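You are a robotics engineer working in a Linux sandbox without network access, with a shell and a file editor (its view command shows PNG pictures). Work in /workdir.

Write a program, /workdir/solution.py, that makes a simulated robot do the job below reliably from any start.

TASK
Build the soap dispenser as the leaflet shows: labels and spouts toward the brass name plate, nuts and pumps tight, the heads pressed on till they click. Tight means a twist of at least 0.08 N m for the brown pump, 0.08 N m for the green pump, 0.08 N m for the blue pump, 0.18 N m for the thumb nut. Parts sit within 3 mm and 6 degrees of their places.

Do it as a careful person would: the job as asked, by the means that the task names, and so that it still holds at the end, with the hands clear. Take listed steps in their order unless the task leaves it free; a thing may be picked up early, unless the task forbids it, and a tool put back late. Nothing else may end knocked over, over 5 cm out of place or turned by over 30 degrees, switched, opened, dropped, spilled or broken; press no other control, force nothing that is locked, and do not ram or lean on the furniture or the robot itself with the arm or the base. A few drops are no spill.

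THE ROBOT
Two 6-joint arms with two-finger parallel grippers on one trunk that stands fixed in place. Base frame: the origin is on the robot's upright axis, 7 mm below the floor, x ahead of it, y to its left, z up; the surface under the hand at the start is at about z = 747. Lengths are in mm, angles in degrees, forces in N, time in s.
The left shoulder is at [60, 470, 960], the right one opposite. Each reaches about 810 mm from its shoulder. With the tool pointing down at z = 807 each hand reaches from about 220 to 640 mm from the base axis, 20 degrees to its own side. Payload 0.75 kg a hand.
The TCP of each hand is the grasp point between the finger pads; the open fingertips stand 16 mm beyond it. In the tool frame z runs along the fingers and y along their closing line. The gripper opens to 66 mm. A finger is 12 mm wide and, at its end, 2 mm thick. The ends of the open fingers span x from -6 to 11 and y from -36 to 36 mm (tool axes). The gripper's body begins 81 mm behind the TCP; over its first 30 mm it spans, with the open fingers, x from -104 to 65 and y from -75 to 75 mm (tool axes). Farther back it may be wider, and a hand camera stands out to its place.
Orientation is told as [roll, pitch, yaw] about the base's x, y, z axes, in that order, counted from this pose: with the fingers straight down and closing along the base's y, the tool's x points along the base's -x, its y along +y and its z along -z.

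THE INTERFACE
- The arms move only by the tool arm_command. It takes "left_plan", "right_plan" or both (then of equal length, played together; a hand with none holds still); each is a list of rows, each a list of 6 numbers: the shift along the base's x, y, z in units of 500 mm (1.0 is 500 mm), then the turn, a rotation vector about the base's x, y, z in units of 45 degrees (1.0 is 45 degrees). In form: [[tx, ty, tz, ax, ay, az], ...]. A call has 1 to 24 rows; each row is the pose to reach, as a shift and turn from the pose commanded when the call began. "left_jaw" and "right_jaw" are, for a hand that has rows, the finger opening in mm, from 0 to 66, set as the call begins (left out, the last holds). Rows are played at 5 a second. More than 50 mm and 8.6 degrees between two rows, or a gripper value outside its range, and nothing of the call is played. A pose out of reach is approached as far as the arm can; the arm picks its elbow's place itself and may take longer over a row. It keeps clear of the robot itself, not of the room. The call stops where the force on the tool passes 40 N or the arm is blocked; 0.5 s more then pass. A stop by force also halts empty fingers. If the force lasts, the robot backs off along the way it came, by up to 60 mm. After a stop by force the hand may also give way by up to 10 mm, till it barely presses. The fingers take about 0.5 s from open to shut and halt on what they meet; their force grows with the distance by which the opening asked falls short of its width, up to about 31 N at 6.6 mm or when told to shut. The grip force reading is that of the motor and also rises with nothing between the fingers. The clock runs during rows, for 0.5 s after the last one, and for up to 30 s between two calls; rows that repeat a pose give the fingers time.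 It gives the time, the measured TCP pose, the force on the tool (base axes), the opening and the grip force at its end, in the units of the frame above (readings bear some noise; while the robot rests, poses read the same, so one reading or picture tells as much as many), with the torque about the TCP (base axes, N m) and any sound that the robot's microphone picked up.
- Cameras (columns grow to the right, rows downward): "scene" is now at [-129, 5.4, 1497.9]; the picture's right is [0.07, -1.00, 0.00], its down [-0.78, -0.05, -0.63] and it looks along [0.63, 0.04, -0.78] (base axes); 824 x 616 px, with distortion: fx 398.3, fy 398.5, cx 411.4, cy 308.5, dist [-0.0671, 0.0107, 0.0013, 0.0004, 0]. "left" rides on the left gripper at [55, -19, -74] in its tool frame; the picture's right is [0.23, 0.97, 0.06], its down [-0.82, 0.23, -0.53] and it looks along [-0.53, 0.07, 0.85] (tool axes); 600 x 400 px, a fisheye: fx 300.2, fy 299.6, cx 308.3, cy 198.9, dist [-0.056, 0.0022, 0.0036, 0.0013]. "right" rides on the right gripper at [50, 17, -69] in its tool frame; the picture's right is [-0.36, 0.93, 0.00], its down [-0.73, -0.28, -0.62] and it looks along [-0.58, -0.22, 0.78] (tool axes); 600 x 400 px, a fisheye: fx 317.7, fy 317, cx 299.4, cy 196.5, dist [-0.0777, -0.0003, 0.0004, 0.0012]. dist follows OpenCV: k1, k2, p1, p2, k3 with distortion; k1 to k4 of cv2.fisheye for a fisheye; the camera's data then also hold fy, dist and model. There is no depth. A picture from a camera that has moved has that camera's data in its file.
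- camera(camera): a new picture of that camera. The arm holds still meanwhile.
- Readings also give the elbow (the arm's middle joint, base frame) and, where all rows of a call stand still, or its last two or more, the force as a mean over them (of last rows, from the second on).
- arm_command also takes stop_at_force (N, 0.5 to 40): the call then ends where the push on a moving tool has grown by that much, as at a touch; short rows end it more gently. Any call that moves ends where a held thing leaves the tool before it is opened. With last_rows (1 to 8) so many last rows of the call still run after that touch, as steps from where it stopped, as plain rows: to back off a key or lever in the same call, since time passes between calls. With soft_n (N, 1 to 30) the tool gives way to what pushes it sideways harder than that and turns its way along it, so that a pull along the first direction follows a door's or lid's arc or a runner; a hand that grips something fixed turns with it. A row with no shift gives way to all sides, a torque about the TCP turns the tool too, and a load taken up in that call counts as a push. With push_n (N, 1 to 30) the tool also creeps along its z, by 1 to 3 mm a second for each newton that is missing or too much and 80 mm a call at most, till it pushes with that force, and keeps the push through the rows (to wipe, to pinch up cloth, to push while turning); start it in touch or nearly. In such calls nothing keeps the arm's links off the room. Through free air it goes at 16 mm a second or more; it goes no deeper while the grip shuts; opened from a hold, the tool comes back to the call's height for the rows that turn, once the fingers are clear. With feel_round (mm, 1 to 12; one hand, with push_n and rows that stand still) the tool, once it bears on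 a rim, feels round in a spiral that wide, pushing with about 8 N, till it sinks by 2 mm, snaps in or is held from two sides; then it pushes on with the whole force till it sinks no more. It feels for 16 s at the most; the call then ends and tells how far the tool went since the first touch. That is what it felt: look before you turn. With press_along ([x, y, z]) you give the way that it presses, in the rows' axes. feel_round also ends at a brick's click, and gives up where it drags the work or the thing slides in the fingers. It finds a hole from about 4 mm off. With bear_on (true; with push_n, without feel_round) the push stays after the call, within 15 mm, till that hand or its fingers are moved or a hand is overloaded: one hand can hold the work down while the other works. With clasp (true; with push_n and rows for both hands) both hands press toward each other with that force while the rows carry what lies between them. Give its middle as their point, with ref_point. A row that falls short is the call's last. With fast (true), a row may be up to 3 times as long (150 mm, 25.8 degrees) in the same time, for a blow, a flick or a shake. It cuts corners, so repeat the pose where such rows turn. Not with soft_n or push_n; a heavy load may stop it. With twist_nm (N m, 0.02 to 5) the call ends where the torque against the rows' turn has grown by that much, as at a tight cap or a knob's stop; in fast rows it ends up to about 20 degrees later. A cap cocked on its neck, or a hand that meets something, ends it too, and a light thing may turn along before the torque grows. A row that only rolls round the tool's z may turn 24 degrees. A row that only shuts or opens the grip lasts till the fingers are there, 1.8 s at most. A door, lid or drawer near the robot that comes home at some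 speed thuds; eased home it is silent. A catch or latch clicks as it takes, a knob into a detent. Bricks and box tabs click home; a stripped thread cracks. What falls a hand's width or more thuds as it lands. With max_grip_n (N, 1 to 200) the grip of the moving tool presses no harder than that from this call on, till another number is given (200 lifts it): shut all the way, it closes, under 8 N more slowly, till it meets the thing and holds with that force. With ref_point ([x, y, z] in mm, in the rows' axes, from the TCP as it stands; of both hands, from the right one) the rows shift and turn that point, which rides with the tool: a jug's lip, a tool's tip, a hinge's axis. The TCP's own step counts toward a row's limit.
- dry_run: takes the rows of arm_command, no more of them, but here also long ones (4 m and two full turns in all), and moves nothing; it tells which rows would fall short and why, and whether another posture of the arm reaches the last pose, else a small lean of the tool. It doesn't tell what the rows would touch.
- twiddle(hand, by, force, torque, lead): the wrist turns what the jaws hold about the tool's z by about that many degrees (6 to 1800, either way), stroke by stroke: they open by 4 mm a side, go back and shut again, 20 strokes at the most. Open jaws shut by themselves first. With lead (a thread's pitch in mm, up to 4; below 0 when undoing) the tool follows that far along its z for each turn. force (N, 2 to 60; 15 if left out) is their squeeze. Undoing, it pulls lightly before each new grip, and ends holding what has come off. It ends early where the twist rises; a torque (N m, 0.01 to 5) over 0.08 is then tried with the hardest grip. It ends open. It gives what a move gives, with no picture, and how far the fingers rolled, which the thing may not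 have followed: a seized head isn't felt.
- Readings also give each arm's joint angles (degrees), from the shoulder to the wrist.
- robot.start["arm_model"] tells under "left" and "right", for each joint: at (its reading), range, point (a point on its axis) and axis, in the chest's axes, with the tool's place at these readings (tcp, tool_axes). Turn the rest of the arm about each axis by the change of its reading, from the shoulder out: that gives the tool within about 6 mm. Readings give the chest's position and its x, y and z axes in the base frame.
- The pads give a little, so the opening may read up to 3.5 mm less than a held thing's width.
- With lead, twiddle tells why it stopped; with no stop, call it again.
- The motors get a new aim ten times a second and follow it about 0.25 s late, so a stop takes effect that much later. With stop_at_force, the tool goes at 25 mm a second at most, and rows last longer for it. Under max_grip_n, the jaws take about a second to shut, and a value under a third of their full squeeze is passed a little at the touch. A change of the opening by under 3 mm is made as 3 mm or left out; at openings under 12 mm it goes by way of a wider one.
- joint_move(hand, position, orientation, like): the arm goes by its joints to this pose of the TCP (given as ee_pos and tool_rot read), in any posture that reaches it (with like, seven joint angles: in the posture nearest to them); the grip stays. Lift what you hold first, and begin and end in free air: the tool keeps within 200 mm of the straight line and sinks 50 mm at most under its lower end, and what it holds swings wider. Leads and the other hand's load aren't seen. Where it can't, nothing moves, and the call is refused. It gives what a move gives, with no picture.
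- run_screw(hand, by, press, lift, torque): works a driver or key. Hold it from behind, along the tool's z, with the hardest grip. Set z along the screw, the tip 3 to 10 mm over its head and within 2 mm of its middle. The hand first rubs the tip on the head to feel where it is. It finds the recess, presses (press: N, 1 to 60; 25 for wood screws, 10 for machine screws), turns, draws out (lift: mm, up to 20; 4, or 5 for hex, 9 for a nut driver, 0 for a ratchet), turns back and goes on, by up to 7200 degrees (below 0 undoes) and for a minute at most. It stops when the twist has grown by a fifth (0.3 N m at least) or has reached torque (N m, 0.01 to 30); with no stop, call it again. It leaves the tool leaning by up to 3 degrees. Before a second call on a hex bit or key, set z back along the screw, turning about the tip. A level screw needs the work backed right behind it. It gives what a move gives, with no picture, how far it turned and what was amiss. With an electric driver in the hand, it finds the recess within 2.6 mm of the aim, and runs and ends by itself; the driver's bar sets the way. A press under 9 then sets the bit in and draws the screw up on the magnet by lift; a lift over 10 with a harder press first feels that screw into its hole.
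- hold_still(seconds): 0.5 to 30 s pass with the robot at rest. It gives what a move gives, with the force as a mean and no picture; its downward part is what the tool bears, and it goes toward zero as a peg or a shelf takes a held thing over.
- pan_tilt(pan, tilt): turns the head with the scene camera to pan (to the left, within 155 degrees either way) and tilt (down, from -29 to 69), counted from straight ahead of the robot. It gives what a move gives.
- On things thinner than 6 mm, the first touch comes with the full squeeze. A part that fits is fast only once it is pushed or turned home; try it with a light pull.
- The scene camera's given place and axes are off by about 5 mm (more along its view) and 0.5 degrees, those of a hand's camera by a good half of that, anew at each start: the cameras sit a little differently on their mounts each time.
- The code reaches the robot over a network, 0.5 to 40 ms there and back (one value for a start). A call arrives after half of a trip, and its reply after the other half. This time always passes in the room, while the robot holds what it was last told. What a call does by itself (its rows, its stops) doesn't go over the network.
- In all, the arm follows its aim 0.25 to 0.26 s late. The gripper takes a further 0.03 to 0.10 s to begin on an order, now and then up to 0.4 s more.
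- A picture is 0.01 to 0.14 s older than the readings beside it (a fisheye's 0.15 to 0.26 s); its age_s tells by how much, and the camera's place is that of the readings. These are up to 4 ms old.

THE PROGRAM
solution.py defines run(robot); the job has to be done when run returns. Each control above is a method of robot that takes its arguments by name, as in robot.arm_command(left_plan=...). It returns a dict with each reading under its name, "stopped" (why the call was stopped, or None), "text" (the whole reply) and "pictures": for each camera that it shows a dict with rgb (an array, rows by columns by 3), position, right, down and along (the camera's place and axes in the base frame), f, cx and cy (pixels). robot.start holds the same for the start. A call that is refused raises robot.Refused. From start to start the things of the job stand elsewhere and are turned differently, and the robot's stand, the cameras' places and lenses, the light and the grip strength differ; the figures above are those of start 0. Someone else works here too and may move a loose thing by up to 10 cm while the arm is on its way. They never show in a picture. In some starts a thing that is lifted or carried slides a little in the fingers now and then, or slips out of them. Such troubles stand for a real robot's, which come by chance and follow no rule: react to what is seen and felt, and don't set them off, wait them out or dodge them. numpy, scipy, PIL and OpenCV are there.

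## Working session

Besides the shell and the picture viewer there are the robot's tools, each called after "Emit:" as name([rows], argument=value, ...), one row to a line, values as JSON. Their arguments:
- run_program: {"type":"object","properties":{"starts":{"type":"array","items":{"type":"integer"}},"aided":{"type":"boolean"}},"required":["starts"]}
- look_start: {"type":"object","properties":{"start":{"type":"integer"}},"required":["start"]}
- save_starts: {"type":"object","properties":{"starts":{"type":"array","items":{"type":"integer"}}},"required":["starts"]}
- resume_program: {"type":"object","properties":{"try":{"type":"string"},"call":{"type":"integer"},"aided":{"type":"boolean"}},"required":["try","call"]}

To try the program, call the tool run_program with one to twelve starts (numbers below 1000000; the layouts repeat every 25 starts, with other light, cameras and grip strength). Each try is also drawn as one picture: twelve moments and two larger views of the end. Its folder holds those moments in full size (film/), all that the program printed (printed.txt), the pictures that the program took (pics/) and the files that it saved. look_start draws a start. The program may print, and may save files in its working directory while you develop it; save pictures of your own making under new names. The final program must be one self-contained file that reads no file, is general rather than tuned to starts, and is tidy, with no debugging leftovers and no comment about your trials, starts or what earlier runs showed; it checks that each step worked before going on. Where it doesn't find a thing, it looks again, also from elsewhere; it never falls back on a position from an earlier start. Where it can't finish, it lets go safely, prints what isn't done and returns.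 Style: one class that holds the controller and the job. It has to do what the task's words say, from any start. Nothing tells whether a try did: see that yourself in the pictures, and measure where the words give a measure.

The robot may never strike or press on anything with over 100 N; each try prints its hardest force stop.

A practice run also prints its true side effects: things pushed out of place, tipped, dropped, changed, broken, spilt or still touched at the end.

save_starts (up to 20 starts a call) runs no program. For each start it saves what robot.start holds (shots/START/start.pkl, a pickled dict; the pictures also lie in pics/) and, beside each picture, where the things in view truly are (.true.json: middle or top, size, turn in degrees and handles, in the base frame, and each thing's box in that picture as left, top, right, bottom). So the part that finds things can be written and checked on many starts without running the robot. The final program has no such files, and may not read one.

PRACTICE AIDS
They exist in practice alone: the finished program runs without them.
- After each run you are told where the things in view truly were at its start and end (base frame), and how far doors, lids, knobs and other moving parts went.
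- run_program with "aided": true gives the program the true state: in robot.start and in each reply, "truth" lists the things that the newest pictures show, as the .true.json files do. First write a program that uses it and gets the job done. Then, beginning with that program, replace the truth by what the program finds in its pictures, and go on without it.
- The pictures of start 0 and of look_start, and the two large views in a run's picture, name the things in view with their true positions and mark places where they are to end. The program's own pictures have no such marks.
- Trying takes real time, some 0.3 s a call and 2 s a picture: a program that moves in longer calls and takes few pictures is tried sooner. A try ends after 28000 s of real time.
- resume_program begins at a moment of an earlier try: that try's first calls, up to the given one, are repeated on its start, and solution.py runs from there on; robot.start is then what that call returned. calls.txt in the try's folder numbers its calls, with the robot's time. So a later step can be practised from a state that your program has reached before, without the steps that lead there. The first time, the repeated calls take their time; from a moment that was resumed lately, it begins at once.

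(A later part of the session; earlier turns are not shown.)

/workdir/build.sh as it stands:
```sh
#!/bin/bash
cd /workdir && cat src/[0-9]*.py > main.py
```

```bash
cd /workdir && cat src/60_moving.py src/65_finding.py src/40_hand.py
```

```text
    # Moving. Paths are lists of joint angles as the arm reads them.

    def solve(self, arm, poses):
        return inverse(invert(arm.root.pose) @ poses @ invert(arm.slack.pose)) - arm.bias

    def obstacles(self, *but):
        """The solids of the room and of the things in it. The table's top comes first."""
        return np.concatenate([placed(TABLE_TOP, self.table.pose), self.fixtures]
                              + [self.solids(thing) for thing in without(self.known(), but)
                                 if not thing.hand])

    def balls(self, arm, jaw=0):
        """The balls of a hand and its load."""
        load = hull(arm.load, arm.load.pose) if arm.load else np.zeros((0, 4))
        return np.r_[hand_balls(max(jaw, self.opening(arm))), load]

    def room(self, arm, path, balls, solids):
        """The free distance round the forearm and the hand's balls, at each posture."""
        elbow, wrist, tool = forward(path + arm.bias)
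        forearm = carry(arm.root.pose, np.linspace(wrist, elbow, 5, axis=-2))
        points = np.concatenate([carry(arm.root.pose @ tool, balls[:, :3]), forearm], -2)
        return np.min(clearance(solids, points) - np.r_[balls[:, 3], [40] * 5], -1)

    def band(self, arm, joints):
        return friction(joints)[0] * arm.stiction

    def play(self, arm, path, jaw=None, force=None, **options):
        """Runs a path and tells whether it was stopped.

        The rows aim past each joint's dead band, and past its give under the force.
        """
        start, lag, plan = commanded(arm.joints, arm.lag), arm.lag, [np.zeros(6)]
        for before, joints in zip([arm.joints, *path], path):
            band = self.band(arm, joints)
            moves = abs(joints - before) > 0.02
            lag = np.where(moves, np.sign(joints - before) * band, np.clip(lag, -band, band))
            if force is not None:
                lag = give(joints, force)
            step = gap(commanded(joints, lag), start)
            count = int(max(length((step - plan[-1]).reshape(2, 3)) / (47, 8.1))) + 1
            plan += list(np.linspace(plan[-1], step, count + 1)[1:])
        if jaw is not None:
            options[f"{arm.name}_jaw"] = float(jaw)
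        return self.send(arm, plan[1:], path[-1] + lag, **options)

    def send(self, arm, steps, aim, **options):
        """Plays steps from the commanded pose, which end with the joints aimed at these angles."""
        plan = np.array([*steps[:23], steps[:24][-1]]) / np.repeat([500, 45], 3)
        reply = self.call("arm_command", **{f"{arm.name}_plan": plan.tolist()}, **options)
        stopped = bool(reply["stopped"]) or "out of reach" in reply["text"] or len(steps) > 24
        arm.lag = -friction(arm.joints)[1] * bool(reply["stopped"]) if stopped else aim - arm.joints
        return stopped

    def roll(self, arm, angle, pace=23, pitch=0, **options):
        """Turns the wrist alone to an angle, following a thread. Tells whether it was stopped."""
        start, by = commanded(arm.joints, arm.lag), angle - arm.joints[5] - arm.lag[5]
        step = np.r_[start[:3, 2] * pitch / 360, start[:3, 2]] * by
        aim = inverse(nudge(start, step)) - friction(arm.joints)[1]
        steps = np.linspace(0 * step, step, int(abs(by) / pace) + 2)[1:]
        return self.send(arm, steps, aim, **options)

    def swing(self, arm, path, jaw=None):
        """Runs a path through free air. What the joints fall short shows their friction."""
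        before = arm.lag / self.band(arm, arm.joints)
        if self.play(arm, path, jaw):
            raise RuntimeError(f"the {arm.name} arm was stopped: {self.reading['stopped']}")
        band, short = self.band(arm, arm.joints), path[-1] - arm.joints
        change = (arm.lag - short) / band - np.clip(before, -1, 1)
        if length(path[-1] - path[0]) < 15 and abs(before[1]) < 1.5:
            learnt = 0.5 * short * change / (change ** 2 + 1) / np.maximum(band, 0.5)
            arm.stiction = np.clip(arm.stiction * np.exp(np.clip(learnt, -0.2, 0.2)), 0.6, 2.2)
        arm.lag = np.clip(arm.lag, -band, band)

    def stay(self, arm, rows=1, **options):
        """Holds the commanded pose, while the fingers or a push do their work."""
        options[f"{arm.name}_plan"] = [[0.0] * 6] * rows
        return self.call("arm_command", **options)

    def jaw(self, arm, opening, **options):
        self.stay(arm, 3, **{f"{arm.name}_jaw": float(opening)}, **options)

    def push(self, arm, joints, force):
        self.play(arm, [joints] * 3, force=-Z * force)

    def line(self, arm, goal, pace=20):
        """A straight path to a tool pose, with so many mm to a row."""
        step = gap(goal, self.tool(arm))
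        count = int(np.clip(max(length(step[:3]) / pace, length(step[3:]) / 5) + 1, 1, 20))
        path = self.solve(arm, nudge(self.tool(arm), np.linspace(0 * step, step, count + 1)[1:]))
        if headroom(path).min() < -8:
            raise RuntimeError(f"the {arm.name} hand can't reach its goal")
        return path

    def glide(self, arm, goal, pace=20):
        self.swing(arm, self.line(arm, goal, pace))

    def trim(self, arm, goal, tip=ROOM):
        """Corrects a small sideways miss of a point of the tool without the sticky shoulder."""
        joints, weights = arm.joints + arm.bias, np.array([1, 1, 0.2, 0.7, 0.7, 1.5])
        here = self.tool(arm) @ tip
        rates = leverage(arm.root.pose, forward(joints)[2], here[:3, 3]) @ jacobian(joints)
        rates = rates * weights[:, None] * (1, 0, 1, 1, 1, 1)
        step = np.linalg.solve(rates.T @ rates + 0.3 * np.eye(6),
                               rates.T @ (gap(goal @ tip, here) * weights))
        self.swing(arm, [arm.joints + step * (abs(step) > 0.02)])

    def settle(self, arm, goal, tolerance=1.0, pace=20):
        """Brings the tool to a pose in free air, creeping up on it against the friction."""
        for _ in range(6):
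            miss = gap(goal, self.tool(arm))
            if abs(miss[2]) > 1 + tolerance or length(miss) > 5:
                self.glide(arm, goal, pace)
            elif max(length(miss[:2]), length(miss[3:])) > tolerance:
                self.trim(arm, goal)
            else:
                break

    def route(self, arm, goal, jaw):
        """A path to a posture that keeps the arm and its load clear of everything."""
        balls, solids, ends = self.balls(arm, jaw), self.obstacles(), np.array([arm.joints, goal])
        spare, best, found = self.room(arm, ends, balls, solids), None, 0
        for attempt in range(300):
            raising = self.random.uniform(0, min(4 * attempt, 40), (2, 1))
            vias = ends + raising * (0, -1, 0.3, 0, 0.7, 0)
            vias += self.random.normal(0, min(attempt / 6, 15), (2, 6)) * (0.5, 0, 1, 0.5, 0.7, 1)
            path = through(np.r_[ends[:1], np.clip(vias, LOWEST, HIGHEST), ends[1:]])
            places = forward(path)[2][:, :3, 3]
            needed = np.min(spare[:, None] - 2 + length(places - places[[0, -1], None]) / 5, 0)
            lack = np.max(np.minimum(needed, 35) - self.room(arm, path, balls, solids))
            cost = len(path) + 10 * max(lack, 0)
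            if not best or cost < best.cost:
                best = Record(path=path[1:], cost=cost, lack=lack)
            found += lack <= 0
            if found > 3 or (found and not attempt):
                break
        if best.lack > 8:
            raise RuntimeError(f"no free way for the {arm.name} hand")
        return best.path

    def travel(self, arm, goal, jaw=None):
        """Takes an arm to a posture, after parking the other one."""
        for other in self.arms:
            if other is not arm and not other.parked:
                self.park(other)
        arm.parked = False
        self.follow_route(arm, goal, jaw)

    def follow_route(self, arm, goal, jaw):
        path, arm.haven = self.route(arm, goal, jaw or 0), None
        for piece in np.array_split(path, len(path) // 17 + 1):
            self.swing(arm, piece, jaw)
        arm.haven = self.tool(arm)[:3, 3]

    def retreat(self, arm):
        """Takes a hand straight back to where its last travel ended."""
        tool = self.tool(arm)
        if arm.haven is not None and length(arm.haven - tool[:3, 3]) > 10:
            self.glide(arm, shift(arm.haven - tool[:3, 3]) @ tool, 12)

    def park(self, arm):
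        side = np.sign(arm.shoulder[1, 3])
        self.follow_route(arm, inverse(shift((200, 50 * side, 100)) @ DOWN), None)
        arm.parked = True

    # Finding things

    def inspect(self, points, normals, weights, arm=None, distance=(200, 340), choices=40):
        """Looks from where a hand's camera best sees these points of a surface."""
        count, solids, options = 600, self.obstacles(), []
        astray = any(not thing.trust for thing in (self.base, self.stand, *self.bottles))
        lowest = self.table.pose[2, 3] + max(self.ceiling, 150 * astray)
        for arm in [arm] if arm else self.arms:
            targets = self.random.choice(points, count, p=weights / weights.sum())
            lean, tilt, spin = self.random.uniform((-35, -15, -150), (35, 70, 150), (count, 3)).T
            poses = (turn(Z, heading(targets - arm.shoulder[:3, 3])) @ turn(X, lean)
                     @ turn(Y, -tilt) @ DOWN @ turn(Z, spin))
            eyes = poses @ arm.camera.pose @ shift(Z * self.random.uniform(*distance, (count, 1)))
            poses = shift(targets - eyes[:, :3, 3]) @ poses
            path, balls = self.solve(arm, poses), self.balls(arm)
            fine = (headroom(path) > 8) & (poses[:, 2, 3] > lowest)
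            path, poses = path[fine][:choices], poses[fine][:choices]
            if not len(path):
                continue
            for joints, pose, room in zip(path, poses, self.room(arm, path, balls, solids)):
                arm.view.pose = pose @ arm.camera.pose
                screens = np.r_[solids, placed(arm.fingers.shape.solids, pose)]
                gain = weights @ sight(arm.view, screens, points, normals) * (room > 30)
                effort = 1 + length(joints - arm.joints) / 600 + 0.3 * arm.parked
                options.append(Record(arm=arm, joints=joints, worth=gain / effort))
        best = max(options, key=lambda option: option.worth, default=None)
        if best and best.worth > 0:
            self.travel(best.arm, best.joints)
            self.look(best.arm)

    def overview(self):
        for arm in self.arms:
            if not arm.parked:
                self.park(arm)
        self.look()

    def scan(self, weights, arm=None, choices=40):
        """Looks at the table where it hasn't been seen well."""
        weights = weights * (self.unseen + 1e-3) * (self.bare > -0.3) + 1e-9
        chosen = self.random.choice(len(weights), 500, p=weights / weights.sum())
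        points = carry(self.table.pose, self.cells[chosen] + 10 * Z)
        self.inspect(points, Z, np.ones(len(points)), arm, choices=choices)

    def survey(self):
        """Finds everything, and teaches the filter each arm's errors from a few postures."""
        self.call("pan_tilt", pan=0, tilt=52)
        self.overview()
        for arm in self.arms:
            for _ in range(6):
                points = np.array([thing.pose[:3, 3] + 40 * Z for thing in self.known()
                                   if thing.trust] + [(400, 0, 800)])
                self.inspect(points, Z, np.exp(-length(points - arm.shoulder[:3, 3]) / 300), arm,
                             (240, 380), choices=4)
                self.ceiling -= 8
        for thing in self.things[1:]:
            self.find(thing)
        self.ceiling, self.home = 70, self.stand.pose
        self.fixtures = np.r_[self.fixtures, placed(BAR_REST, self.bar.pose)]

    def examine(self, thing, paints=range(BLUE + 1)):
        """Takes a close look at a thing, or at its faces with these paints."""
        skin = moved(thing.shape, self.pose(thing)).skin
        skin = thinned(shape(skin=[skin[np.isin(skin[:, 7], paints)]]), 150).skin
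        size = length(np.ptp(skin[:, :3], axis=0))
        self.inspect(skin[:, :3] + 2 * skin[:, 3:6], skin[:, 3:6], skin[:, 6],
                     distance=(130 + size / 2, 280 + size / 2))

    def find(self, thing):
        """Looks for a thing till it is beyond doubt: where it was, then ever farther off and
        in ever stranger stances."""
        if thing.found and not thing.trust:
            self.unseen[:] = 1
        for attempt in range(24):
            if thing.trust > SURE - attempt / 200:
                break
            thing.upset = max(thing.upset, min(attempt // (2 if thing.found else 8), 2))
            if thing.trust and attempt % 3 < 2:
                self.examine(thing)
            elif attempt % 6 == 2:
                self.overview()
            else:
                centre = thing.pose[:2, 3] if thing.found else (420, 0)
                radius = 100 + 40 * attempt if thing.found else 600
                self.scan(np.exp(-(length(self.cells[:, :2] - centre) / radius) ** 2))
        else:
            raise LookupError(f"the {thing.name} is nowhere to be seen")
        if thing.round and abs(thing.pose[2, 2]) < 0.9:
            thing.pose = thing.pose @ turn(Z, heading(-thing.pose[2]))

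    def read_mark(self, thing):
        """Looks at the side where the label or plate should be, till that is beyond doubt."""
        for attempt in range(8):
            self.find(thing)
            if slant(thing.pose[:3, 2]) > 30:
                return
            if thing.votes[0] - thing.votes[1:].max(initial=0 if attempt < 3 else -np.inf) > 100:
                return
            self.examine(thing, MARKS)
        raise LookupError(f"the front of the {thing.name} can't be made out")


# The hand as balls (centre and radius) for collisions, and the ways to grip each part

FINGER_BALLS = np.array([(x, 1.2 + 0.27 * depth, 16 - depth, 1.9 + 0.19 * depth)
                         for depth in (2, 6, 11, 18, 26, 36)
                         for x in (-2 - 0.15 * depth, 3, 8.5)]
                        + [(x, 19, z, 16) for x in (-12, 14) for z in (-40, -60)])
PALM_BALLS = np.array([(x, y, -96, 21) for x in (-15, 6) for y in range(-60, 61, 20)]
                      + [(52, y, -80, 22) for y in (-18, 0, 18)]
                      + [(x, y, -114, 31) for x in (-55, -98) for y in (-9, 9)]
                      + [(0, 0, z, 46) for z in (-130, -165, -200)])
TILTS, ROUND = np.arange(-153, 154, 9), np.arange(0, 360, 10)
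STEEP, UPRIGHT = TILTS[abs(TILTS) < 60], TILTS[abs(TILTS) < 40]


def hand_balls(opening):
    balls = FINGER_BALLS + (0, opening / 2, 0, 0)
    return np.r_[balls, balls * (1, -1, 1, 1), PALM_BALLS]


def hull(thing, pose):
    """Balls on the edges of a thing at this pose."""
    points = carry(pose, thinned(thing.shape, 60).edges[:, :3])
    return np.c_[points, np.full(len(points), 3)]


def clearance(solids, points):
    """The distance of each point from the nearest solid."""
    flat = np.c_[points.reshape(-1, 3), np.ones(points.size // 3)].T.astype(np.float32)
    planes = np.swapaxes(solids, 0, 1).astype(np.float32)
    return reduce(np.maximum, (side @ flat for side in planes)).min(0).reshape(points.shape[:-1])


def strain(joints):
    """How awkward a posture is; endless beyond the joints' limits."""
    nearness = np.exp(np.minimum(np.maximum(LOWEST - joints, joints - HIGHEST), 0) / 7)
    cost = nearness.sum(-1) + (joints[..., 3] / 100) ** 2 + (joints[..., 5] / 400) ** 2
    return np.where(headroom(joints) < 0, np.inf, cost)


def grips(width, yaws, tilts, z, x=(0,), y=(0,), cost=0, leans=(0,), play=14, final=False):
    """Tool poses that pinch a thing at these places. Only final grips are used to mount it."""
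    table = grid(x, y, z, yaws, leans, tilts)
    poses = (shift(table[:, :3]) @ turn(Z, table[:, 3]) @ turn(X, table[:, 4])
             @ turn(Y, table[:, 5]) @ DOWN @ shift((-3.5 * any(tilts), 0, -11)))
    return [Record(pose=pose, width=width, jaw=min(width + play, 66), final=final,
                   cost=cost + (row[2] != z[0]) / 4) for pose, row in zip(poses, table)]


def across(limit, middle=0):
    """The yaws within a limit of the middle one, or of its opposite."""
    return ROUND[abs((ROUND - middle + 90) % 180 - 90) <= limit]


GRIPS = dict(
    stand=grips(48, across(0), STEEP, [104])
    + grips(11, across(0, 90), STEEP, [50, 40], (-89, 89), (-17, 17), 1),
    base=grips(12, across(0, 90), STEEP, [28], (-31, 31), (-6, 6))
    + grips(14, across(0), STEEP, [28], (-6, 6), (-32, 32)) + grips(14, ROUND, STEEP, [66], POSTS),
    bottle=grips(46, across(0), UPRIGHT, [77], final=True)
    + grips(46, ROUND[::9], TILTS, [77]) + grips(21, ROUND, STEEP, [110]),
    bar=grips(40, across(0), UPRIGHT, [2.5, 6], final=True)
    + grips(40, across(0), UPRIGHT[::2], [4], (0, -20, 20), cost=3, leans=(-12, -6, 6, 12),
            play=8, final=True)
    + grips(40, across(0), STEEP, [6], (0, -30, 30)),
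    nut=grips(26, ROUND, UPRIGHT, [8], final=True) + grips(26, ROUND, TILTS, [8, 11]),
    pump=grips(32, across(20), (-70, -60, -50, -40, 40, 50, 60, 70), [9], final=True)
    + grips(32, across(20), TILTS, [9]) + grips(8, across(40), TILTS, [31], cost=3),
    head=grips(25, across(30, 90), UPRIGHT, [9], final=True)
    + grips(25, across(50, 90), TILTS, [10, 13]))


# How each thing can rest, the usual way first, and the turns that only its mark gives away
RESTS = dict(stand=turn(X, (0, 101)), bottle=turn(Y, (0, 90)), pump=turn(Y, [90]),
             nut=turn(Y, (0, 90)), head=turn(Y, (0, 90, 90, 180)) @ turn(Z, (0, 14, 166, 0)))
TWINS = dict(base=turn(Z, (0, 180)), bottle=turn(Z, ROUND[::9]))


def grounded(body, poses):
    """The poses raised or lowered till the body just touches the ground."""
    return shift(-Z * carry(poses, body.skin[:, :3]).min(-2)) @ poses


def departure(thing, pose, other):
    """The distance and the angle between two poses of a thing. A round one's spin is no matter."""
    step = gap(invert(other) @ pose, ROOM)
    return length(step[:3]), slant(other[:3, :3].T @ pose[:3, 2]) if thing.round else length(step[3:])


def fitting(gates, rise, yaws, rest, slip, depth=6.5, pitch=0, torque=0):
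    """How a part goes in.

    It comes down from its rise and is let go at its rest, both counted from its seat. On the
    way it passes gates, each given by the height at which it meets a rim, the sideways
    tolerance there, and the level of the part's point that has to be on the axis. It is sunk
    into each by the depth. The slip is how far the part may have strayed from its grip.
    """
    return Record(gates=[Record(entry=entry, tolerance=tolerance, tip=shift(Z * tip), depth=depth)
                         for entry, tolerance, tip in gates],
                  rise=rise, spins=turn(Z, yaws), rest=rest, slip=slip, pitch=pitch, torque=torque)


FITTINGS = dict(
    bottle=fitting([(23.5, 0.8, 0)], 135, [0], 0, 12),
    bar=fitting([(26.5, 0.8, 0), (14.5, 0.7, 0)], 50, [0, 180], 0, 12),
    nut=fitting([(8.5, 0.7, 0)], 50, ROUND[::3], 6.8, 4.5, 4.5, pitch=1, torque=0.18),
    pump=fitting([(112, 2.5, -98), (28, 1.2, -14), (14, 1, 0)], 135, ROUND, 6, 10,
                 pitch=3, torque=0.08),
    head=fitting([(10.5, 0.6, 0)], 55, [0], 0, 5, 4))
```

```bash
cd /workdir && cat src/30_vision.py; cat dev/wrap.py; cat mk.sh ex/job.py
```

```text
# Pictures

def camera_pose(picture):
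    left, _, right = np.linalg.svd(np.c_[picture["right"], picture["down"], picture["along"]])
    pose = shift(picture["position"])
    pose[:3, :3] = left @ right
    return pose


def make_view(picture):
    return Record(image=cv2.GaussianBlur(picture["rgb"].astype(np.float32), (0, 0), 0.7),
                  focal=np.array([picture["f"], picture["fy"]]),
                  centre=np.array([picture["cx"], picture["cy"]]),
                  lens=np.array(picture["dist"], float), fisheye=picture["model"] == "fisheye",
                  pose=camera_pose(picture))


def project(view, points):
    local, k = carry(invert(view.pose), points), view.lens
    if view.fisheye:
        radius = np.maximum(length(local[..., :2]), 1e-9)
        angle = np.arctan2(radius, local[..., 2])
        bent = angle * np.polyval([*k[::-1], 1], np.minimum(angle ** 2, 2))
        return local[..., :2] * (bent / radius)[..., None] * view.focal + view.centre
    flat = local[..., :2] / np.maximum(local[..., 2:], 1)
    square = np.minimum(np.sum(flat ** 2, -1, keepdims=True), 2.5)
    bent = flat * (np.polyval([k[4], k[1], k[0], 1], square) + 2 * flat @ k[[[3], [2]]])
    return (bent + square * k[[3, 2]]) * view.focal + view.centre


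def rays(view, pixels):
    matrix = np.r_[np.c_[np.diag(view.focal), view.centre], [Z]]
    undistort = cv2.fisheye.undistortPoints if view.fisheye else cv2.undistortPoints
    flat = undistort(np.reshape(pixels, (-1, 1, 2)).astype(float), matrix, view.lens)[:, 0]
    return unit(np.c_[flat, np.ones(len(flat))]) @ view.pose[:3, :3].T


def inside(view, pixels):
    size = np.array(view.image.shape[1::-1])
    good = np.all((pixels > 3) & (pixels < size - 4), -1)
    return good & (length(pixels - size / 2) < 0.48 * size[0]) if view.fisheye else good


def sample(image, pixels):
    if not pixels.size:
        return np.zeros(pixels.shape[:-1] + image.shape[2:])
    where = pixels.reshape(-1, pixels.shape[-2], 2).astype(np.float32)
    values = cv2.remap(image, where, None, cv2.INTER_LINEAR)
    return values.reshape(pixels.shape[:-1] + image.shape[2:])


def cells(view, pixels):
    """Row and column of each pixel; those outside fall on the picture's blank border."""
    height, width = view.image.shape[:2]
    whole = np.clip(pixels + 0.5, 0, (width - 1, height - 1)).astype(int)
    return whole[..., 1], whole[..., 0]


def hidden(solids, eye, points):
    """Which points a solid hides from the eye."""
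    planes = solids.reshape(-1, 4).astype(np.float32)
    start = (planes[:, :3] @ eye + planes[:, 3]).astype(np.float32)
    end = points.astype(np.float32) @ planes[:, :3].T + planes[:, 3]
    crossing = start / np.where(start == end, 1e-9, start - end)
    enter = np.where(start > 0, np.where(end > 0, 2, crossing), 0)
    leave = np.where((start <= 0) & (end > 0), crossing, 1)
    size = (len(points), len(solids), SIDES + 2)
    return np.any(enter.reshape(size).max(-1) < leave.reshape(size).min(-1), -1)


def sight(view, solids, points, normals):
    """How well the view shows each point of a surface, from 0 to 1."""
    ray = view.pose[:3, 3] - points
    quality = np.clip(2 * np.sum(unit(ray) * normals, -1) - 0.4, 0, 1)
    quality *= np.minimum(view.focal[0] / length(ray), 1) * inside(view, project(view, points))
    quality[quality > 0] *= ~hidden(solids, view.pose[:3, 3], points[quality > 0])
    return quality


def outline(edges, eye):
    """Where the edge samples lie as seen from the eye, and which of them show."""
    point, along, face, other = np.split(edges[:, :12], 4, 1)
    radius, kind = edges[:, 12], edges[:, 13]
    ray = unit(eye - point)
    one, two = np.sum(face * ray, -1), np.sum(other * ray, -1)
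    outward = unit(np.cross(along, ray))
    sign = np.where(kind == FLANK, 1, np.sign(np.sum((face + other) * outward, -1)))
    shows = np.select([kind == SILHOUETTE, kind == CREASE, kind == OPENING],
                      [one * two < 0, np.maximum(one, two) > 0, one > 0.08], True)
    return point + outward * (sign * radius)[..., None], shows


def visible(view, body, pose, screens):
    """The samples of a body that show in the picture, past the solids in front of it."""
    eye = carry(invert(pose), view.pose[:3, 3])
    solids = np.r_[placed(body.solids, pose, -0.6), screens]

    def clear(points, shows):
        points = carry(pose, points)
        shows &= inside(view, project(view, points))
        shows[shows] = ~hidden(solids, view.pose[:3, 3], points[shows])
        return shows

    return shape([body.edges[clear(*outline(body.edges, eye))]],
                 [body.skin[clear(body.skin[:, :3], footprint(body.skin, eye) > 0)]])


def footprint(skin, eye):
    """The solid angle of each skin sample. Glancing faces mirror the room and count less."""
    ray = eye - skin[:, :3]
    facing = np.sum(unit(ray) * skin[:, 3:6], -1)
    return skin[:, 6] * np.maximum(facing - 0.25, 0) / np.sum(ray ** 2, -1)


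def trace(view, edges, pose):
    """Edge samples in the room and in the picture, with their normals and weights there."""
    points = carry(pose, outline(edges, carry(invert(pose), view.pose[:3, 3]))[0])
    pixels = project(view, points)
    along = project(view, points + edges[:, 3:6] @ pose[:3, :3].T * 0.1) - pixels
    weight = np.minimum(length(along) * edges[:, 14] * 10 / 4, 1)
    return points, pixels, unit(along[:, ::-1] * (-1, 1)), weight


def match(view, pixels, normals, reach):
    """How far the picture's edges lie along the normals, and how sure each one is."""
    offsets = np.arange(-np.ceil(2.5 * reach) - 2, np.ceil(2.5 * reach) + 2.1, 0.5)
    colours = sample(view.image, pixels[:, None] + normals[:, None] * offsets[:, None])
    slope = length(colours[:, 2:] - colours[:, :-2])
    before, middle, after = slope[:, :-2], slope[:, 1:-1], slope[:, 2:]
    fine = 0.25 * (before - after) / np.minimum(before - 2 * middle + after, -1e-6)
    places = offsets[2:-2] + np.clip(fine, -0.5, 0.5)
    votes = ((middle > before) & (middle >= after)) * (middle ** 2 / (middle ** 2 + 50)) ** 2
    votes = votes * np.sqrt(middle / 20) * np.exp(-0.5 * (places / reach) ** 2)
    total = votes.sum(-1)
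    return np.sum(votes * places, -1) / (total + 1e-9), total / (total + 0.15)


def slopes(view, points, pixels, normals, pivot):
    """How far each edge moves along its normal for a step of its body about the pivot."""
    moved = project(view, points + 0.1 * np.eye(3)[:, None]) - pixels
    gradient = np.sum(moved * normals, -1).T * 10
    return np.c_[gradient, np.radians(np.cross(points - pivot, gradient))]


# Colour. A tint is the log of red over green, of blue over green and of the brightness, all
# against the table's, which takes out the light and the camera's cast. Each paint has a mean
# tint, a tolerance, and the paints that it can't be told from.

PAINTS = {
    TABLE: ((0, 0, -0.15), (0.025, 0.03, 0.25), [LABEL]),
    LABEL: ((-0.01, 0.06, -0.05), (0.04, 0.07, 0.2), [TABLE, PALE]),
    PALE: ((-0.035, 0.11, 0), (0.04, 0.07, 0.25), [LABEL]),
    SLATE: ((-0.08, 0.18, -0.85), (0.05, 0.08, 0.3), []),
    BLACK: ((-0.04, 0.14, -1.8), (0.06, 0.1, 0.35), [SLATE]),
    BRASS: ((0.155, -0.56, -0.85), (0.055, 0.18, 0.55), []),
    WOOD: ((0.19, -0.2, -0.65), (0.06, 0.09, 0.35), [BROWN]),
    BROWN: ((0.37, -0.27, -0.85), (0.11, 0.16, 0.35), [WOOD]),
    GREEN: ((-0.29, -0.15, -0.7), (0.11, 0.09, 0.35), []),
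    BLUE: ((-0.34, 0.43, -0.7), (0.13, 0.12, 0.35), []),
}


def tints(colours):
    return np.log(colours + 4) @ np.float32([[1, 0, 1 / 3], [-1, -1, 1 / 3], [0, 1, 1 / 3]])


def appraise(view, table_tint):
    """Maps the evidence for each paint (-1 to 1) and for edges, by their doubled angle."""
    height, width = view.image.shape[:2]
    valid = inside(view, grid(range(height), range(width))[:, ::-1]).reshape(height, width)
    tint = np.moveaxis(tints(view.image) - np.float32(table_tint), -1, 0).copy()
    distance = np.array([np.sqrt(sum(((channel - centre) / tolerance) ** 2
                                     for channel, centre, tolerance in zip(tint, *paint[:2])))
                         for paint in PAINTS.values()])
    view.paints = np.empty_like(distance)
    for paint, (_, _, akin) in PAINTS.items():
        rivals = [other for other in PAINTS if other != paint and other not in akin]
        nearest = np.minimum(distance[rivals].min(0), 5)
        view.paints[paint] = np.clip(nearest - distance[paint], -1, 1) * valid
    glare = valid & (tint[2] > -0.35) & (distance[TABLE] > 2.5)
    view.paints[SLATE:] = np.maximum(view.paints[SLATE:], np.where(glare, 0.15, -1))
    across, down = cv2.Sobel(view.image, -1, 1, 0) / 8, cv2.Sobel(view.image, -1, 0, 1) / 8
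    power = np.sum(across ** 2 + down ** 2, -1) + 40
    grain = np.dstack([np.sum(down ** 2 - across ** 2, -1), -2 * np.sum(across * down, -1)])
    grain *= (valid / power)[..., None]
    view.grain = 0.6 * (cv2.GaussianBlur(grain, (0, 0), 0.8) + cv2.GaussianBlur(grain, (0, 0), 3))


def likeness(view, body, paint, poses):
    """How well the picture suits the body at each pose: in colour, border and edges."""
    points, shows = outline(body.edges, carry(invert(poses), view.pose[:3, 3])[..., None, :])
    pixels = project(view, carry(poses, points))
    along = project(view, carry(poses, points + body.edges[:, 3:6])) - pixels
    span, (u, v) = shows * length(along) * body.edges[:, 14], np.moveaxis(unit(along), -1, 0)
    grain = view.grain[cells(view, pixels)]
    edges = grain[..., 0] * (u * u - v * v) + grain[..., 1] * 2 * u * v
    one, other = (view.paints[paint][cells(view, pixels + np.stack([-v, u], -1) * side)]
                  for side in (-2.5, 2.5))
    return (0.3 * colouring(view, body, poses)
            + np.sum(span * (0.5 * edges + 0.1 * abs(one - other)), -1) / (span.sum(-1) + 1e-9))


def colouring(view, body, poses, paint=None):
    """The mean evidence for the skin's own paints, or for another one."""
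    area = footprint(body.skin, carry(invert(poses), view.pose[:3, 3])[..., None, :])
    where = cells(view, project(view, carry(poses, body.skin[:, :3])))
    evidence = view.paints[(paint or body.skin[:, 7].astype(int), *where)]
    return np.sum(area * evidence, -1) / (area.sum(-1) + 1e-12)


def climb(score, poses, jitter, random):
    """Improves the best of the poses by random steps, which the jitter matrix shapes."""
    scores = score(poses)
    for count, scale in zip((24, 16, 10, 6, 4, 3, 2, 2, 1), np.geomspace(1, 0.08, 9)):
        poses = poses[np.argsort(-scores)[:count]]
        steps = random.normal(0, scale, (len(poses), 12 + 80 // count, 6)) @ jitter
        steps[:, 0] = 0
        trials = nudge(poses[:, None], steps)
        scores = score(trials)
        poses, scores = trials[np.arange(len(poses)), scores.argmax(1)], scores.max(1)
    return poses[0]


def edge_pull(view, edges, pose, reach):
    """What the edges tell about a step of their body, allowing for the model's own errors."""
    points, pixels, normals, weight = trace(view, edges, pose)
    offsets, sure = match(view, pixels, normals, reach)
    rates = slopes(view, points, pixels, normals, pose[:3, 3])
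    weighted = rates.T * weight * sure / (0.6 * reach) ** 2
    ray = points.mean(0) - view.pose[:3, 3]
    size = 2 * length(points - points.mean(0)).mean() + 1
    errors = np.diag(np.repeat([0.1 + length(ray) / 1000, 10 / size], 3) ** 2)
    errors[:3, :3] += np.outer(ray, ray) * (0.5 * length(ray) / view.focal[0] / size) ** 2
    lever = leverage(ROOM, shift(points.mean(0)), pose[:3, 3])
    damping = np.linalg.inv(np.eye(6) + weighted @ rates @ lever @ errors @ lever.T)
    return damping @ weighted @ rates, damping @ weighted @ offsets


def fit_edges(view, body, pose, expected, doubt, screens):
    """Draws a pose onto the picture's edges, held loosely to the expected one."""
    part = visible(view, body, pose, screens)
    if extent(view, part, pose) > 5:
        for reach in (2.5, 2, 1.5, 1.2, 1, 1, 1):
            weights, force = edge_pull(view, part.edges, pose, reach)
            pose = nudge(pose, np.linalg.solve(np.eye(6) + doubt @ weights,
                                               doubt @ force + gap(expected, pose)))
        part = visible(view, body, pose, screens)
    fit, seen = agreement(view, part, pose), share(view, part, body, pose)
    return Record(pose=pose, part=part, fit=fit, share=seen,
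                  worth=fit * min(0.5 + seen, 1) * min(0.6 + extent(view, part, pose) / 100, 1))


def extent(view, body, pose):
    """The length of the edges in the picture, in stretches of four pixels."""
    return trace(view, body.edges, pose)[3].sum()


def agreement(view, body, pose):
    """Near 1 where the visible samples find both their colour and their edges."""
    _, pixels, normals, weight = trace(view, body.edges, pose)
    if weight.sum() < 5:
        return 0
    across = np.c_[normals[:, 1] ** 2 - normals[:, 0] ** 2, -2 * normals.prod(-1)]
    aligned = np.sum(unit(view.grain[cells(view, pixels)]) * across, -1) > 0.5
    edges = np.average(match(view, pixels, normals, 0.8)[1] * aligned, weights=weight)
    return edges * np.clip(0.6 + colouring(view, body, pose), 0, 1)


def share(view, part, whole, pose):
    """How much of the side that faces the camera is in sight."""
    eye = carry(invert(pose), view.pose[:3, 3])
    return footprint(part.skin, eye).sum() / (footprint(whole.skin, eye).sum() + 1e-12)


def marking(view, body, paint, pose, screens):
    """Pixels that speak for the label or name plate at this pose; negative if against it.

    The mark is told by its paint, or by how its hue differs from the face around it.
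    """
    face = shape(skin=[body.skin[body.skin[:, 4] == -1]], solids=body.solids)
    face = visible(view, face, pose, screens).skin
    mark, around = face[np.isin(face[:, 7], MARKS)], face[face[:, 7] == paint]
    if min(len(mark), len(around)) < 6:
        return 0
    hues = [np.median(tints(sample(view.image, project(view, carry(pose, part[:, :3])))), 0)[:2]
            for part in (mark, around)]
    expected = np.subtract(PAINTS[int(mark[0, 7])][0], PAINTS[paint][0])[:2]
    contrast = (hues[0] - hues[1]) @ expected / (expected @ expected)
    area = footprint(mark, carry(invert(pose), view.pose[:3, 3])).sum() * view.focal.prod()
    return area * np.clip(4 * contrast - 1.2, colouring(view, shape(skin=[mark]), pose), 1)


def blank(view, bodies):
    """A copy of the view without the colour that these bodies account for."""
    mask = np.zeros(view.image.shape[:2], np.uint8)
    for body, pose, paint in bodies:
        skin = body.skin[body.skin[:, 7] == paint]
        points = carry(pose, skin[:, :3])
        radii = 1.5 + 0.7 * np.sqrt(skin[:, 6]) * view.focal[0] / length(points - view.pose[:3, 3])
        for pixel, radius in zip(project(view, points).clip(-99, 9999).round(), radii):
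            cv2.circle(mask, pixel.astype(int), int(radius), 1, -1)
    return altered(view, paints=np.where(mask, np.minimum(view.paints, 0), view.paints))


def in_area(thing, points):
    """Whether the thing may be at these points. The leaflet stands behind the work."""
    low, high = ((500, -600), (1100, 600)) if thing.kind == "leaflet" else ((180, -760), (950, 680))
    return np.all((points[..., :2] > low) & (points[..., :2] < high), -1)


def grazing(view, points):
    """Whether the camera sees these points from too far and low to tell what is there."""
    ray = view.pose[:3, 3] - points
    return length(ray[..., :2]) > 150 + 1.8 * ray[..., 2]


def guesses(view, thing, rests, yaws, screens, random):
    """Resting poses that each put some of the thing's paint on a pixel of that paint."""
    mask = view.paints[thing.paint] > 0.5
    if mask.sum() < 12:
        return np.zeros((0, 4, 4))
    _, blobs, stats, _ = cv2.connectedComponentsWithStats(mask.astype(np.uint8))
    odds = np.maximum(stats[blobs[mask], cv2.CC_STAT_AREA], 100) ** -0.3
    ray = rays(view, random.choice(np.argwhere(mask)[:, ::-1], 12000, p=odds / odds.sum()))
    poses = turn(Z, random.uniform(*yaws, len(ray))) @ random.choice(rests, len(ray))
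    spots = random.choice(thing.shape.skin[thing.shape.skin[:, 7] == thing.paint, :3], len(ray))
    spots, eye = carry(poses, spots[:, None])[:, 0], view.pose[:3, 3]
    hits = eye + ray * ((spots - eye)[:, 2] / np.minimum(ray[:, 2], -1e-3))[:, None]
    fine = np.flatnonzero(in_area(thing, hits) & ~grazing(view, hits))[:3000]
    fine = fine[~hidden(screens, eye, hits[fine])][:1500]
    return shift(hits[fine] - spots[fine]) @ poses[fine]


# ---- development wrapper (not part of the final program)
import sys, pickle, time, os, traceback
sys.path.insert(0, '/workdir/dev')
np.set_printoptions(precision=1, suppress=True, linewidth=200)


class Counter:
    def __init__(s, robot, n=0):
        s.r, s.n, s.start, s.Refused, s.truth, s.log = robot, n, robot.start, robot.Refused, {}, []
        s.keep(robot.start)

    def keep(s, o):
        s.seen = o.get('truth', [])
        for t in s.seen:
            key = t['name']
            if 'nut' in key:
                old = [k for k in s.truth if 'nut' in k]
                old.sort(key=lambda k: length(np.subtract(s.truth[k]['centre'], t['centre'])))
                key = 'nut%d' % len(old) if not old or (len(old) < 2 and length(np.subtract(s.truth[old[0]]['centre'], t['centre'])) > 20) else old[0]
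            s.truth[key] = t

    def __getattr__(s, name):
        if name.startswith('__'): raise AttributeError(name)
        def f(**k):
            o = getattr(s.r, name)(**k); s.n += 1; s.keep(o)
            s.log.append((s.n, name, {a: b for a, b in k.items()}, {a: b for a, b in o.items() if a != 'pictures'}))
            if o.get('stopped'): print(f'[{s.n}] {name} stopped:', o['stopped'])
            snd = [l for l in o.get('text', '').split('\n') if 'sound' in l or 'heard' in l]
            if snd: print(f'[{s.n}]', *snd)
            return o
        return f


class Dev(Dispenser):
    def say(s, *a):
        print(f'[{s.robot.n}]', *[np.round(x, 1) if isinstance(x, (float, np.floating)) else x for x in a])

    def note(s, w, *a):
        import util
        if w == 'look':
            v = a[0]; nm = v.arm.name if v.arm else 'scene'
            os.makedirs('o', exist_ok=True)
            cv2.imwrite(f'o/{s.robot.n:04d}.jpg', util.overlay(s, v, 1.5), [cv2.IMWRITE_JPEG_QUALITY, 85])
            pickle.dump((s.robot.n, nm, v.pose, {t.name: s.pose(t) for t in s.known()}, [(s.tool(a), s.opening(a)) for a in s.arms], (v.arm.camera if v.arm else s.scene).tint), open('looks.pkl', 'ab'))
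            s.say(nm, ' '.join(f"{util.short(t)}{'?' * (not t.trust)}{t.fit * 100:.0f}" for t in s.known() if t.fit or not t.trust))
        elif w == 'seek':
            if a[2] > .4: s.say('  seek', a[0].name, a[1][:3, 3].round(), (100 * np.array(a[2:])).astype(int))
        elif w == 'begin':
            s.say('BEGIN', a[0].name, 't', s.reading['t']); s.save(util.short(a[0])[:-1])
        elif w == 'trouble':
            s.troubles = getattr(s, 'troubles', 0) + 1; assert s.troubles < 14 and s.reading['t'] < 3300
            s.say('TROUBLE', ' < '.join(f.name for f in traceback.extract_tb(sys.exc_info()[2])[:0:-1])); s.save(f'trouble{s.robot.n}')
        elif w == 'jump':
            s.say('  jump', a[0].name, np.array(a[2:]))
        else:
            s.say(w, *[x.name if hasattr(x, 'name') else x for x in a])
            t = a[0] if w == 'seated' else ([x.load for x in s.arms if x.load] + [None])[0] if w in ('sunk', 'pressed', 'line') else None
            if t and s.robot.truth: s.say('   truly', s.truly(t))

    def report(s):
        import util
        m, med, E = util.compare(s, list(s.robot.truth.values()))
        s.say('errors', m, 'median', med, ' '.join(f'{util.short(t)}{e}' for t, e in E if abs(e).max() > 2.5))

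    def truly(s, t):
        import util
        T = list(s.robot.truth.values()); B = util.true_pose([u for u in T if 'base' in u['name']][0])
        B[:3, :3] = s.base.pose[:3, :3] if length(gap(B, s.base.pose)[3:]) < 1.5 else B[:3, :3]
        c = [u for u in T + s.robot.seen if util.kind_of(u['name']) == t.kind and util.colour_of(u['name']) in (None, t.paint)]
        u = min(c, key=lambda u: length(util.true_pose(u)[:3, 3] - s.pose(t)[:3, 3]))
        g = gap(invert(B) @ util.true_pose(u), t.seat); m = {'nut': 1e-9, 'pump': 1e-9, 'bar': 180}.get(t.kind, 360)
        return np.r_[g[:3], u['tilt'], (g[5] + m / 2) % m - m / 2]

    def verdict(s):
        import util
        E = [(t, s.truly(t)) for t in s.parts if t.mounted]
        s.say('VERDICT', sum(t.done for t in s.parts), 'done', 'worst', np.max([[length(e[:3]), length(e[3:])] for t, e in E] + [[0, 0]], 0), ' '.join(f'{util.short(t)}{e}' for t, e in E if length(e[:3]) > 2.2 or length(e[3:]) > 3.5))

    def save(s, name):
        r, s.robot = s.robot, None
        rd, s.reading = s.reading, {k: v for k, v in s.reading.items() if k not in ('pictures', 'truth')}
        pickle.dump((r.n, r.truth, vars(s)), open(f'{name}.pkl', 'wb'))
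        s.robot, s.reading = r, rd
        s.say('checkpoint', name)


def run(robot):
    t0 = time.time(); out, sys.stdout = sys.stdout, open('dev.txt', 'w', buffering=1)
    if RESUME:
        n, truth, state = pickle.load(open(RESUME, 'rb'))
        d = Dev.__new__(Dev); vars(d).update(state); d.robot = Counter(robot, n); d.robot.truth = truth
        import util; util.upgrade(d)
    else:
        d = Dev(Counter(robot)); pickle.dump(robot.start, open('start.pkl', 'wb'))
    try:
        experiment(d)
    except Exception:
        traceback.print_exc(file=sys.stdout); d.save('crash')
    pickle.dump(d.robot.log, open('log.pkl', 'wb'))
    print('calls', d.robot.n, 'real', round(time.time() - t0), 'sim', d.reading['t'], 'cpu', round(time.process_time())); sys.stdout = out
#!/bin/bash
# mk.sh experiment.py [checkpoint.pkl]
cd /workdir && ./build.sh && { sed '/^def run(robot):/,$d' main.py; cat dev/wrap.py; echo "RESUME = '$2'"; cat ex/common.py $1; } > solution.py && python -m py_compile solution.py
[ -n "$2" ] && python -c "import pickle;print('call',pickle.load(open('$2','rb'))[0])"
true
def experiment(d):
    d.build()
    if d.robot.truth: d.verdict()
```

```bash
cd /workdir && cat lq lg sm pt; ls runs | tail -20; ./lq 036_start17 370 520 | cut -c1-200 | head -90
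```

```text
#!/bin/bash
./lg "$@" | grep -v -e ' seek ' -e checkpoint | grep -v -E '^\[[0-9]+\] (left|right|scene)'
#!/bin/bash
# lg run_start [from] [to] : log without routine lines
awk -v a=${2:-0} -v b=${3:-99999} '{ if (match($0,/^\[[0-9]+\]/)) n=substr($0,2,RLENGTH-2)+0; if (n>=a && n<=b) print }' /workdir/runs/$1/dev.txt | tr -s ' ' | sed 's/; the commanded pose is now the measured one//' | cut -c1-${W:-170}
#!/bin/bash
# sm run : verdicts and troubles
for d in $(ls -d runs/$1_start* | sort -V); do r=$(basename $d); echo "== $r $(grep VERDICT $d/dev.txt | tr -s ' ' | cut -c1-150) $(grep -c Traceback $d/dev.txt)"; grep -A1 '^Trouble' $d/dev.txt | grep -v '^--' | paste - - | sed -E 's/Trouble: (.*)\t(\[[0-9]+\]) TROUBLE (.*)/\2 \1 | \3/; s/; the commanded pose is now the measured one//; s/ < /</g' | uniq -c -f1 | tr -s ' ' | cut -c1-170; done
#!/bin/bash
# pt run 'part' : the log of a part
./lq $1 | awk -v p="BEGIN $2" 'index($0,"BEGIN"){on=index($0,p)} on'
035_start4
035_start5
035_start6
035_start7
035_start8
035_start9
036_start12
036_start13
036_start14
036_start15
036_start16
036_start17
036_start18
036_start19
036_start20
036_start21
036_start22
036_start23
037_start15
038_start22
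[378] twists [ 42 19 47 77 113 126 167 172 196 217 258 285] -117.2
[381] seated first nut [0.11 0.56 1.19 0.47 1.91 4.7 ] 71 79
[381] truly [-0.05 -0.24 0.43 0. -0. ]
[381] BEGIN second nut t 630.6
[381] move second nut right 4.3 [ 335. -120. 736.15] 26 18.0 [ 0. 0. 70.]
Trouble: something has come in the way to the second nut
[386] TROUBLE grasp < pick < relay < set_aside < fetch < mount < install
[389] move second nut right 3.4 [365. -75. 736.05] 26 18.1 [ 0. 0. 70.]
Trouble: the second nut isn't where it was
[393] TROUBLE confirm < grasp < pick < relay < set_aside < fetch < mount < install
[437] jump second nut [ 25.74 -15.23 31.68 -26.87 -17.58 -7.9 -6.87]
Trouble: the second nut can't be moved
[495] TROUBLE set_aside < fetch < mount < install
```

```bash
cd /workdir && cat dev/util.py | head -150; cat dev/t27.py; cat dry.sh
```

```text
import sys; sys.path.insert(0,'/workdir')
from main import *
import pickle,json,os,glob,time
np.set_printoptions(precision=2,suppress=True,linewidth=200)
def rtool(o,h):
    T=shift(o[h+'_ee_pos']); T[:3,:3]=Rotation.from_euler('xyz',o[h+'_tool_rot'],degrees=True).as_matrix(); return T@DOWN
def kind_of(n):
    for k,v in [('base','base'),('bottle','bottle'),('lock','bar'),('nut','nut'),('head','head'),('stand','stand'),('pump','pump'),('rest','rest'),('leaflet','leaflet')]:
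        if k in n: return v
def colour_of(n): return {'brown':BROWN,'green':GREEN,'blue':BLUE}.get(n.split()[0])
def true_pose(t,yaw=None):
    k=kind_of(t['name']); c=np.array(t['centre']); z=c[2]-t['size'][2]/2; yaw=t['yaw'] if yaw is None else yaw
    if k=='pump' and t['tilt']>45: return shift(c)@turn(Z,yaw)@turn(Y,90)@shift(Z*31)
    if k=='pump': return shift(c+Z*31)
    return shift([c[0],c[1],z])@turn(Z,yaw)@shift(Y*11.5*(k=='head'))
def shot_truth(i):
    out={}
    for c in ['scene','left','right']:
        for t in json.load(open(f'/workdir/shots/{i}/pics/000_{c}.true.json'))['things']:
            if kind_of(t['name']): out[(t['name'],tuple(t['centre']))]=t
    return list(out.values())
def shape_of(t):
    k=kind_of(t['name']); c=colour_of(t['name'])
    return dict(base=make_base,bar=make_bar,stand=make_stand,nut=make_nut,bottle=lambda:make_bottle(c),pump=lambda:make_pump(c),head=lambda:make_head(c),leaflet=make_leaflet)[k]()
PAL=np.array([(150,190,210),(255,255,255),(255,0,255),(110,80,80),(0,0,0),(0,255,255),(0,140,255),(0,0,180),(0,180,0),(255,60,0)],np.uint8)
def paintmap(v):
    im=PAL[np.where(v.paints[TABLE]>0,0,v.paints.argmax(0))]; im[(v.paints[BROWN]>0)&(v.paints[WOOD]>0)]=(80,80,255); im[v.paints.max(0)<=0]=(128,128,128); return im
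def overlay(d,v,S=1.5,gamma=.75):
    im=cv2.resize((255*(v.image[...,::-1]/255)**gamma).astype(np.uint8),None,fx=S,fy=S,interpolation=cv2.INTER_CUBIC)
    for t in d.known():
        P=d.pose(t); b=visible(v,t.shape,P,d.screens(v,t))
        if not len(b.edges): continue
        uv=trace(v,b.edges,P)[1]
        for p in uv: cv2.circle(im,tuple(((p+.5)*S*16-8).astype(int)),12,(0,0,255) if not t.trust else (0,255,255),-1,cv2.LINE_AA,4)
        cv2.putText(im,f'{t.fit:.2f}',tuple((uv.min(0)*S).astype(int)),0,.4,(255,0,255))
    return im
def compare(d,truth,shiftz=True):
    out=[]; E=[]
    for t in d.things:
        c=[u for u in truth if kind_of(u['name'])==t.kind and (t.kind=='nut' or colour_of(u['name']) in(None,t.paint))]
        if not c: continue
        if not t.found: out.append(f'{t.name}:MISSING'); continue
        P=d.pose(t); c.sort(key=lambda u:length(np.array(u['centre'])-P[:3,3])); u=c[0]
        if t.kind=='pump': e=np.r_[carry(P,-31*Z)-u['centre'],0]
        elif t.kind=='leaflet': e=np.r_[carry(P,[0,96.5,132.5])-u['centre'],(heading(P[:3,0])-u['yaw']+180)%360-180]
        else:
            g=gap(P,true_pose(u)); m={'nut':1e-9,'bar':180,'stand':180}.get(t.kind,360); e=np.r_[g[:3],(g[5]+m/2)%m-m/2]
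        E.append((t,e))
    med=np.median([e[:3] for t,e in E],0) if E else 0
    return out,med,[(t,e-np.r_[med,0]) for t,e in E]
def short(t):
    w=t.name.split(); return {'brown':'r','green':'g','blue':'b','first':'1','second':'2'}.get(w[0],'')+{'bottle':'B','pump':'P','head':'H','nut':'N','leaflet':'lf','base':'base','stand':'st','bar':'bar'}[w[-1]]+':'
def upgrade(d):
    new=Dispenser(Record(start=pickle.load(open('/workdir/shots/0/start.pkl','rb'))))
    for a,b in zip(d.frames+d.arms,new.frames+new.arms):
        for k,v in vars(b).items():
            if k not in vars(a) or k in('grips','shape','fitting','places','rests','twins'): setattr(a,k,v)
    for k,v in vars(new).items(): vars(d).setdefault(k,v)
    d.parts=d.bottles+[d.bar]+d.nuts+d.pumps+d.heads
    for b,p,h in zip(d.bottles,d.pumps,d.heads): p.support,h.support=b,p
    if d.home is None and d.ceiling==70:
        d.home=d.stand.pose; d.fixtures=np.r_[d.fixtures,placed(BAR_REST,d.bar.pose)]
        for t in d.things: t.trust=t.trust or .7
def load(path):
    n,truth,state=pickle.load(open(path if path[0]=='/' else f'/workdir/runs/{path}','rb'))
    d=Dispenser.__new__(Dispenser); vars(d).update(state); upgrade(d)
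    return d,truth
def topmap(d,path='/workdir/v/a.png',extra=(),S=.8):
    W,H=int(1500*S),int(900*S); im=np.full((H,W,3),255,np.uint8)
    px=lambda p:(int((750-p[1])*S),int((900-p[0])*S))
    for c,b in zip(d.cells,d.bare): cv2.circle(im,px(c),int(7*S),(200,235,245) if b>.3 else (200,200,200) if b<-.3 else (245,245,245),-1)
    for a in d.arms: cv2.circle(im,px(a.shoulder[:3,3]),int(555*S),(0,200,0)); cv2.circle(im,px(a.shoulder[:3,3]),8,(0,0,0),-1); cv2.circle(im,px(d.tool(a)[:3,3]),6,(0,0,255),2)
    for t in d.known():
        P=d.pose(t); sk=t.shape.skin; pts=carry(P,sk[:,:3])
        for i in np.argsort(pts[:,2]): cv2.circle(im,px(pts[i]),2,[int(v) for v in PAL[int(sk[i,7])]*.9],-1)
        cv2.putText(im,short(t),px(P[:3,3]),0,.4,(0,0,0))
    for p in extra: cv2.circle(im,px(p),2,(0,0,255),-1)
    cv2.imwrite(path,im)
def picture(f):
    p=json.load(open(f[:-3]+'json')); p['rgb']=cv2.imread(f)[...,::-1].copy(); return p
class Replay:
    """serves the logged replies and pictures of a run"""
    def __init__(s,run):
        s.log=pickle.load(open(f'/workdir/runs/{run}/log.pkl','rb')); s.pics=sorted(f for f in glob.glob(f'/workdir/runs/{run}/pics/*.png') if '/000_' not in f)
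        s.pics.sort(key=lambda f:int(os.path.basename(f).split('_')[0]))
        k=sum(l[1]=='camera' for l in s.log); s.pics=s.pics[-k:]
        n=int(run.split('start')[1]); f=f'/workdir/runs/{run}/start.pkl'
        s.start=pickle.load(open(f if os.path.exists(f) else f'/workdir/shots/{n}/start.pkl','rb')); s.i=s.j=0
    def __getattr__(s,name):
        def f(**k):
            n,nm,kk,o=s.log[s.i]; s.i+=1
            if nm=='camera': o=dict(o,pictures={kk['camera']:picture(s.pics[s.j])}); s.j+=1
            return o
        return f
def replay(run,cls=Dispenser,d=None,upto=1e9):
    r=Replay(run)
    if d is None: d=cls(r)
    d.robot=r
    while r.i<len(r.log) and r.log[r.i][0]<=upto:
        n,nm,k,o=r.log[r.i]; r.n=n
        if nm=='camera': d.look({a.name:a for a in d.arms}.get(k['camera']))
        else: d.call(nm)
    return d
def looks(run):
    """{call: loader} for every look of a run"""
    f=open(f'/workdir/runs/{run}/looks.pkl','rb'); L=[]
    while f.peek(1): L.append(pickle.load(f))
    pics=sorted(glob.glob(f'/workdir/runs/{run}/pics/*.png'),key=lambda f:int(os.path.basename(f).split('_')[0]))[-len(L):]
    def get(l,p):
        v=make_view(picture(p)); v.pose=l[2]; appraise(v,l[5]); v.things=l[3]; v.tools=l[4]; v.cam=l[1]
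        v.solids={n:placed(shape_of(dict(name=n)).solids,P,.7) for n,P in l[3].items()}
        for i,(T,o) in enumerate(l[4]): v.solids[i]=placed(join(*[moved(b,shift(Y*s*o/2)) for s,b in FINGERS.items()]).solids,T,.7)
        v.screens=lambda name:np.concatenate([s for n,s in v.solids.items() if n!=name])
        return v
    return {l[0]:(lambda l=l,p=p:get(l,p)) for l,p in zip(L,pics)}
def surveyed(i):
    d,truth=load(sorted(glob.glob(f'/workdir/runs/*_start{i}/survey.pkl'))[-1])
    for t in d.things: t.trust=.7
    for a in d.arms: vars(a).setdefault('stiction',np.ones(6))
    return d
from util import *
d=surveyed(int(sys.argv[1])); t=[t for t in d.things if short(t)==sys.argv[2]+':'][0]; d.site=d.base.pose
print(t.pose[:3],d.table.pose[2,3])
for arm in d.arms:
    T=t.pose@np.array([g.pose for g in t.grips]); q=d.solve(arm,T); ok=np.isfinite(d.effort(arm,T))
    print(arm.name,ok.sum())
    if ok.any():
        R={n:d.room(arm,q[ok],hand_balls(t.grips[0].jaw),s) for n,s in [('table',d.obstacles()[:1]),('fix',d.fixtures)]+[(short(u),d.solids(u)) for u in d.things]}
        k=np.argsort(-np.min([R['table'],R['fix'],R['lf:'],R[short(t)]],0))[:4]
        for j in k: print(q[ok][j].round(),round(slant(-T[ok][j,:3,2])),{n:round(float(r[j]),1) for n,r in R.items() if r[j]<5}, d.way(arm,t,t.pose,t.grips[np.flatnonzero(ok)[j]],d.obstacles(*d.things[1:]),0) is not None)
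#!/bin/bash
cd /workdir; ./build.sh; export OMP_NUM_THREADS=1 OPENBLAS_NUM_THREADS=1
python dev/dry.py ${1:-0} $(seq 0 2 24) > /tmp/a.txt 2>&1 &  python dev/dry.py ${1:-0} $(seq 1 2 24) > /tmp/b.txt 2>&1; wait; cat /tmp/a.txt /tmp/b.txt | sort -n > /tmp/dry.txt
```

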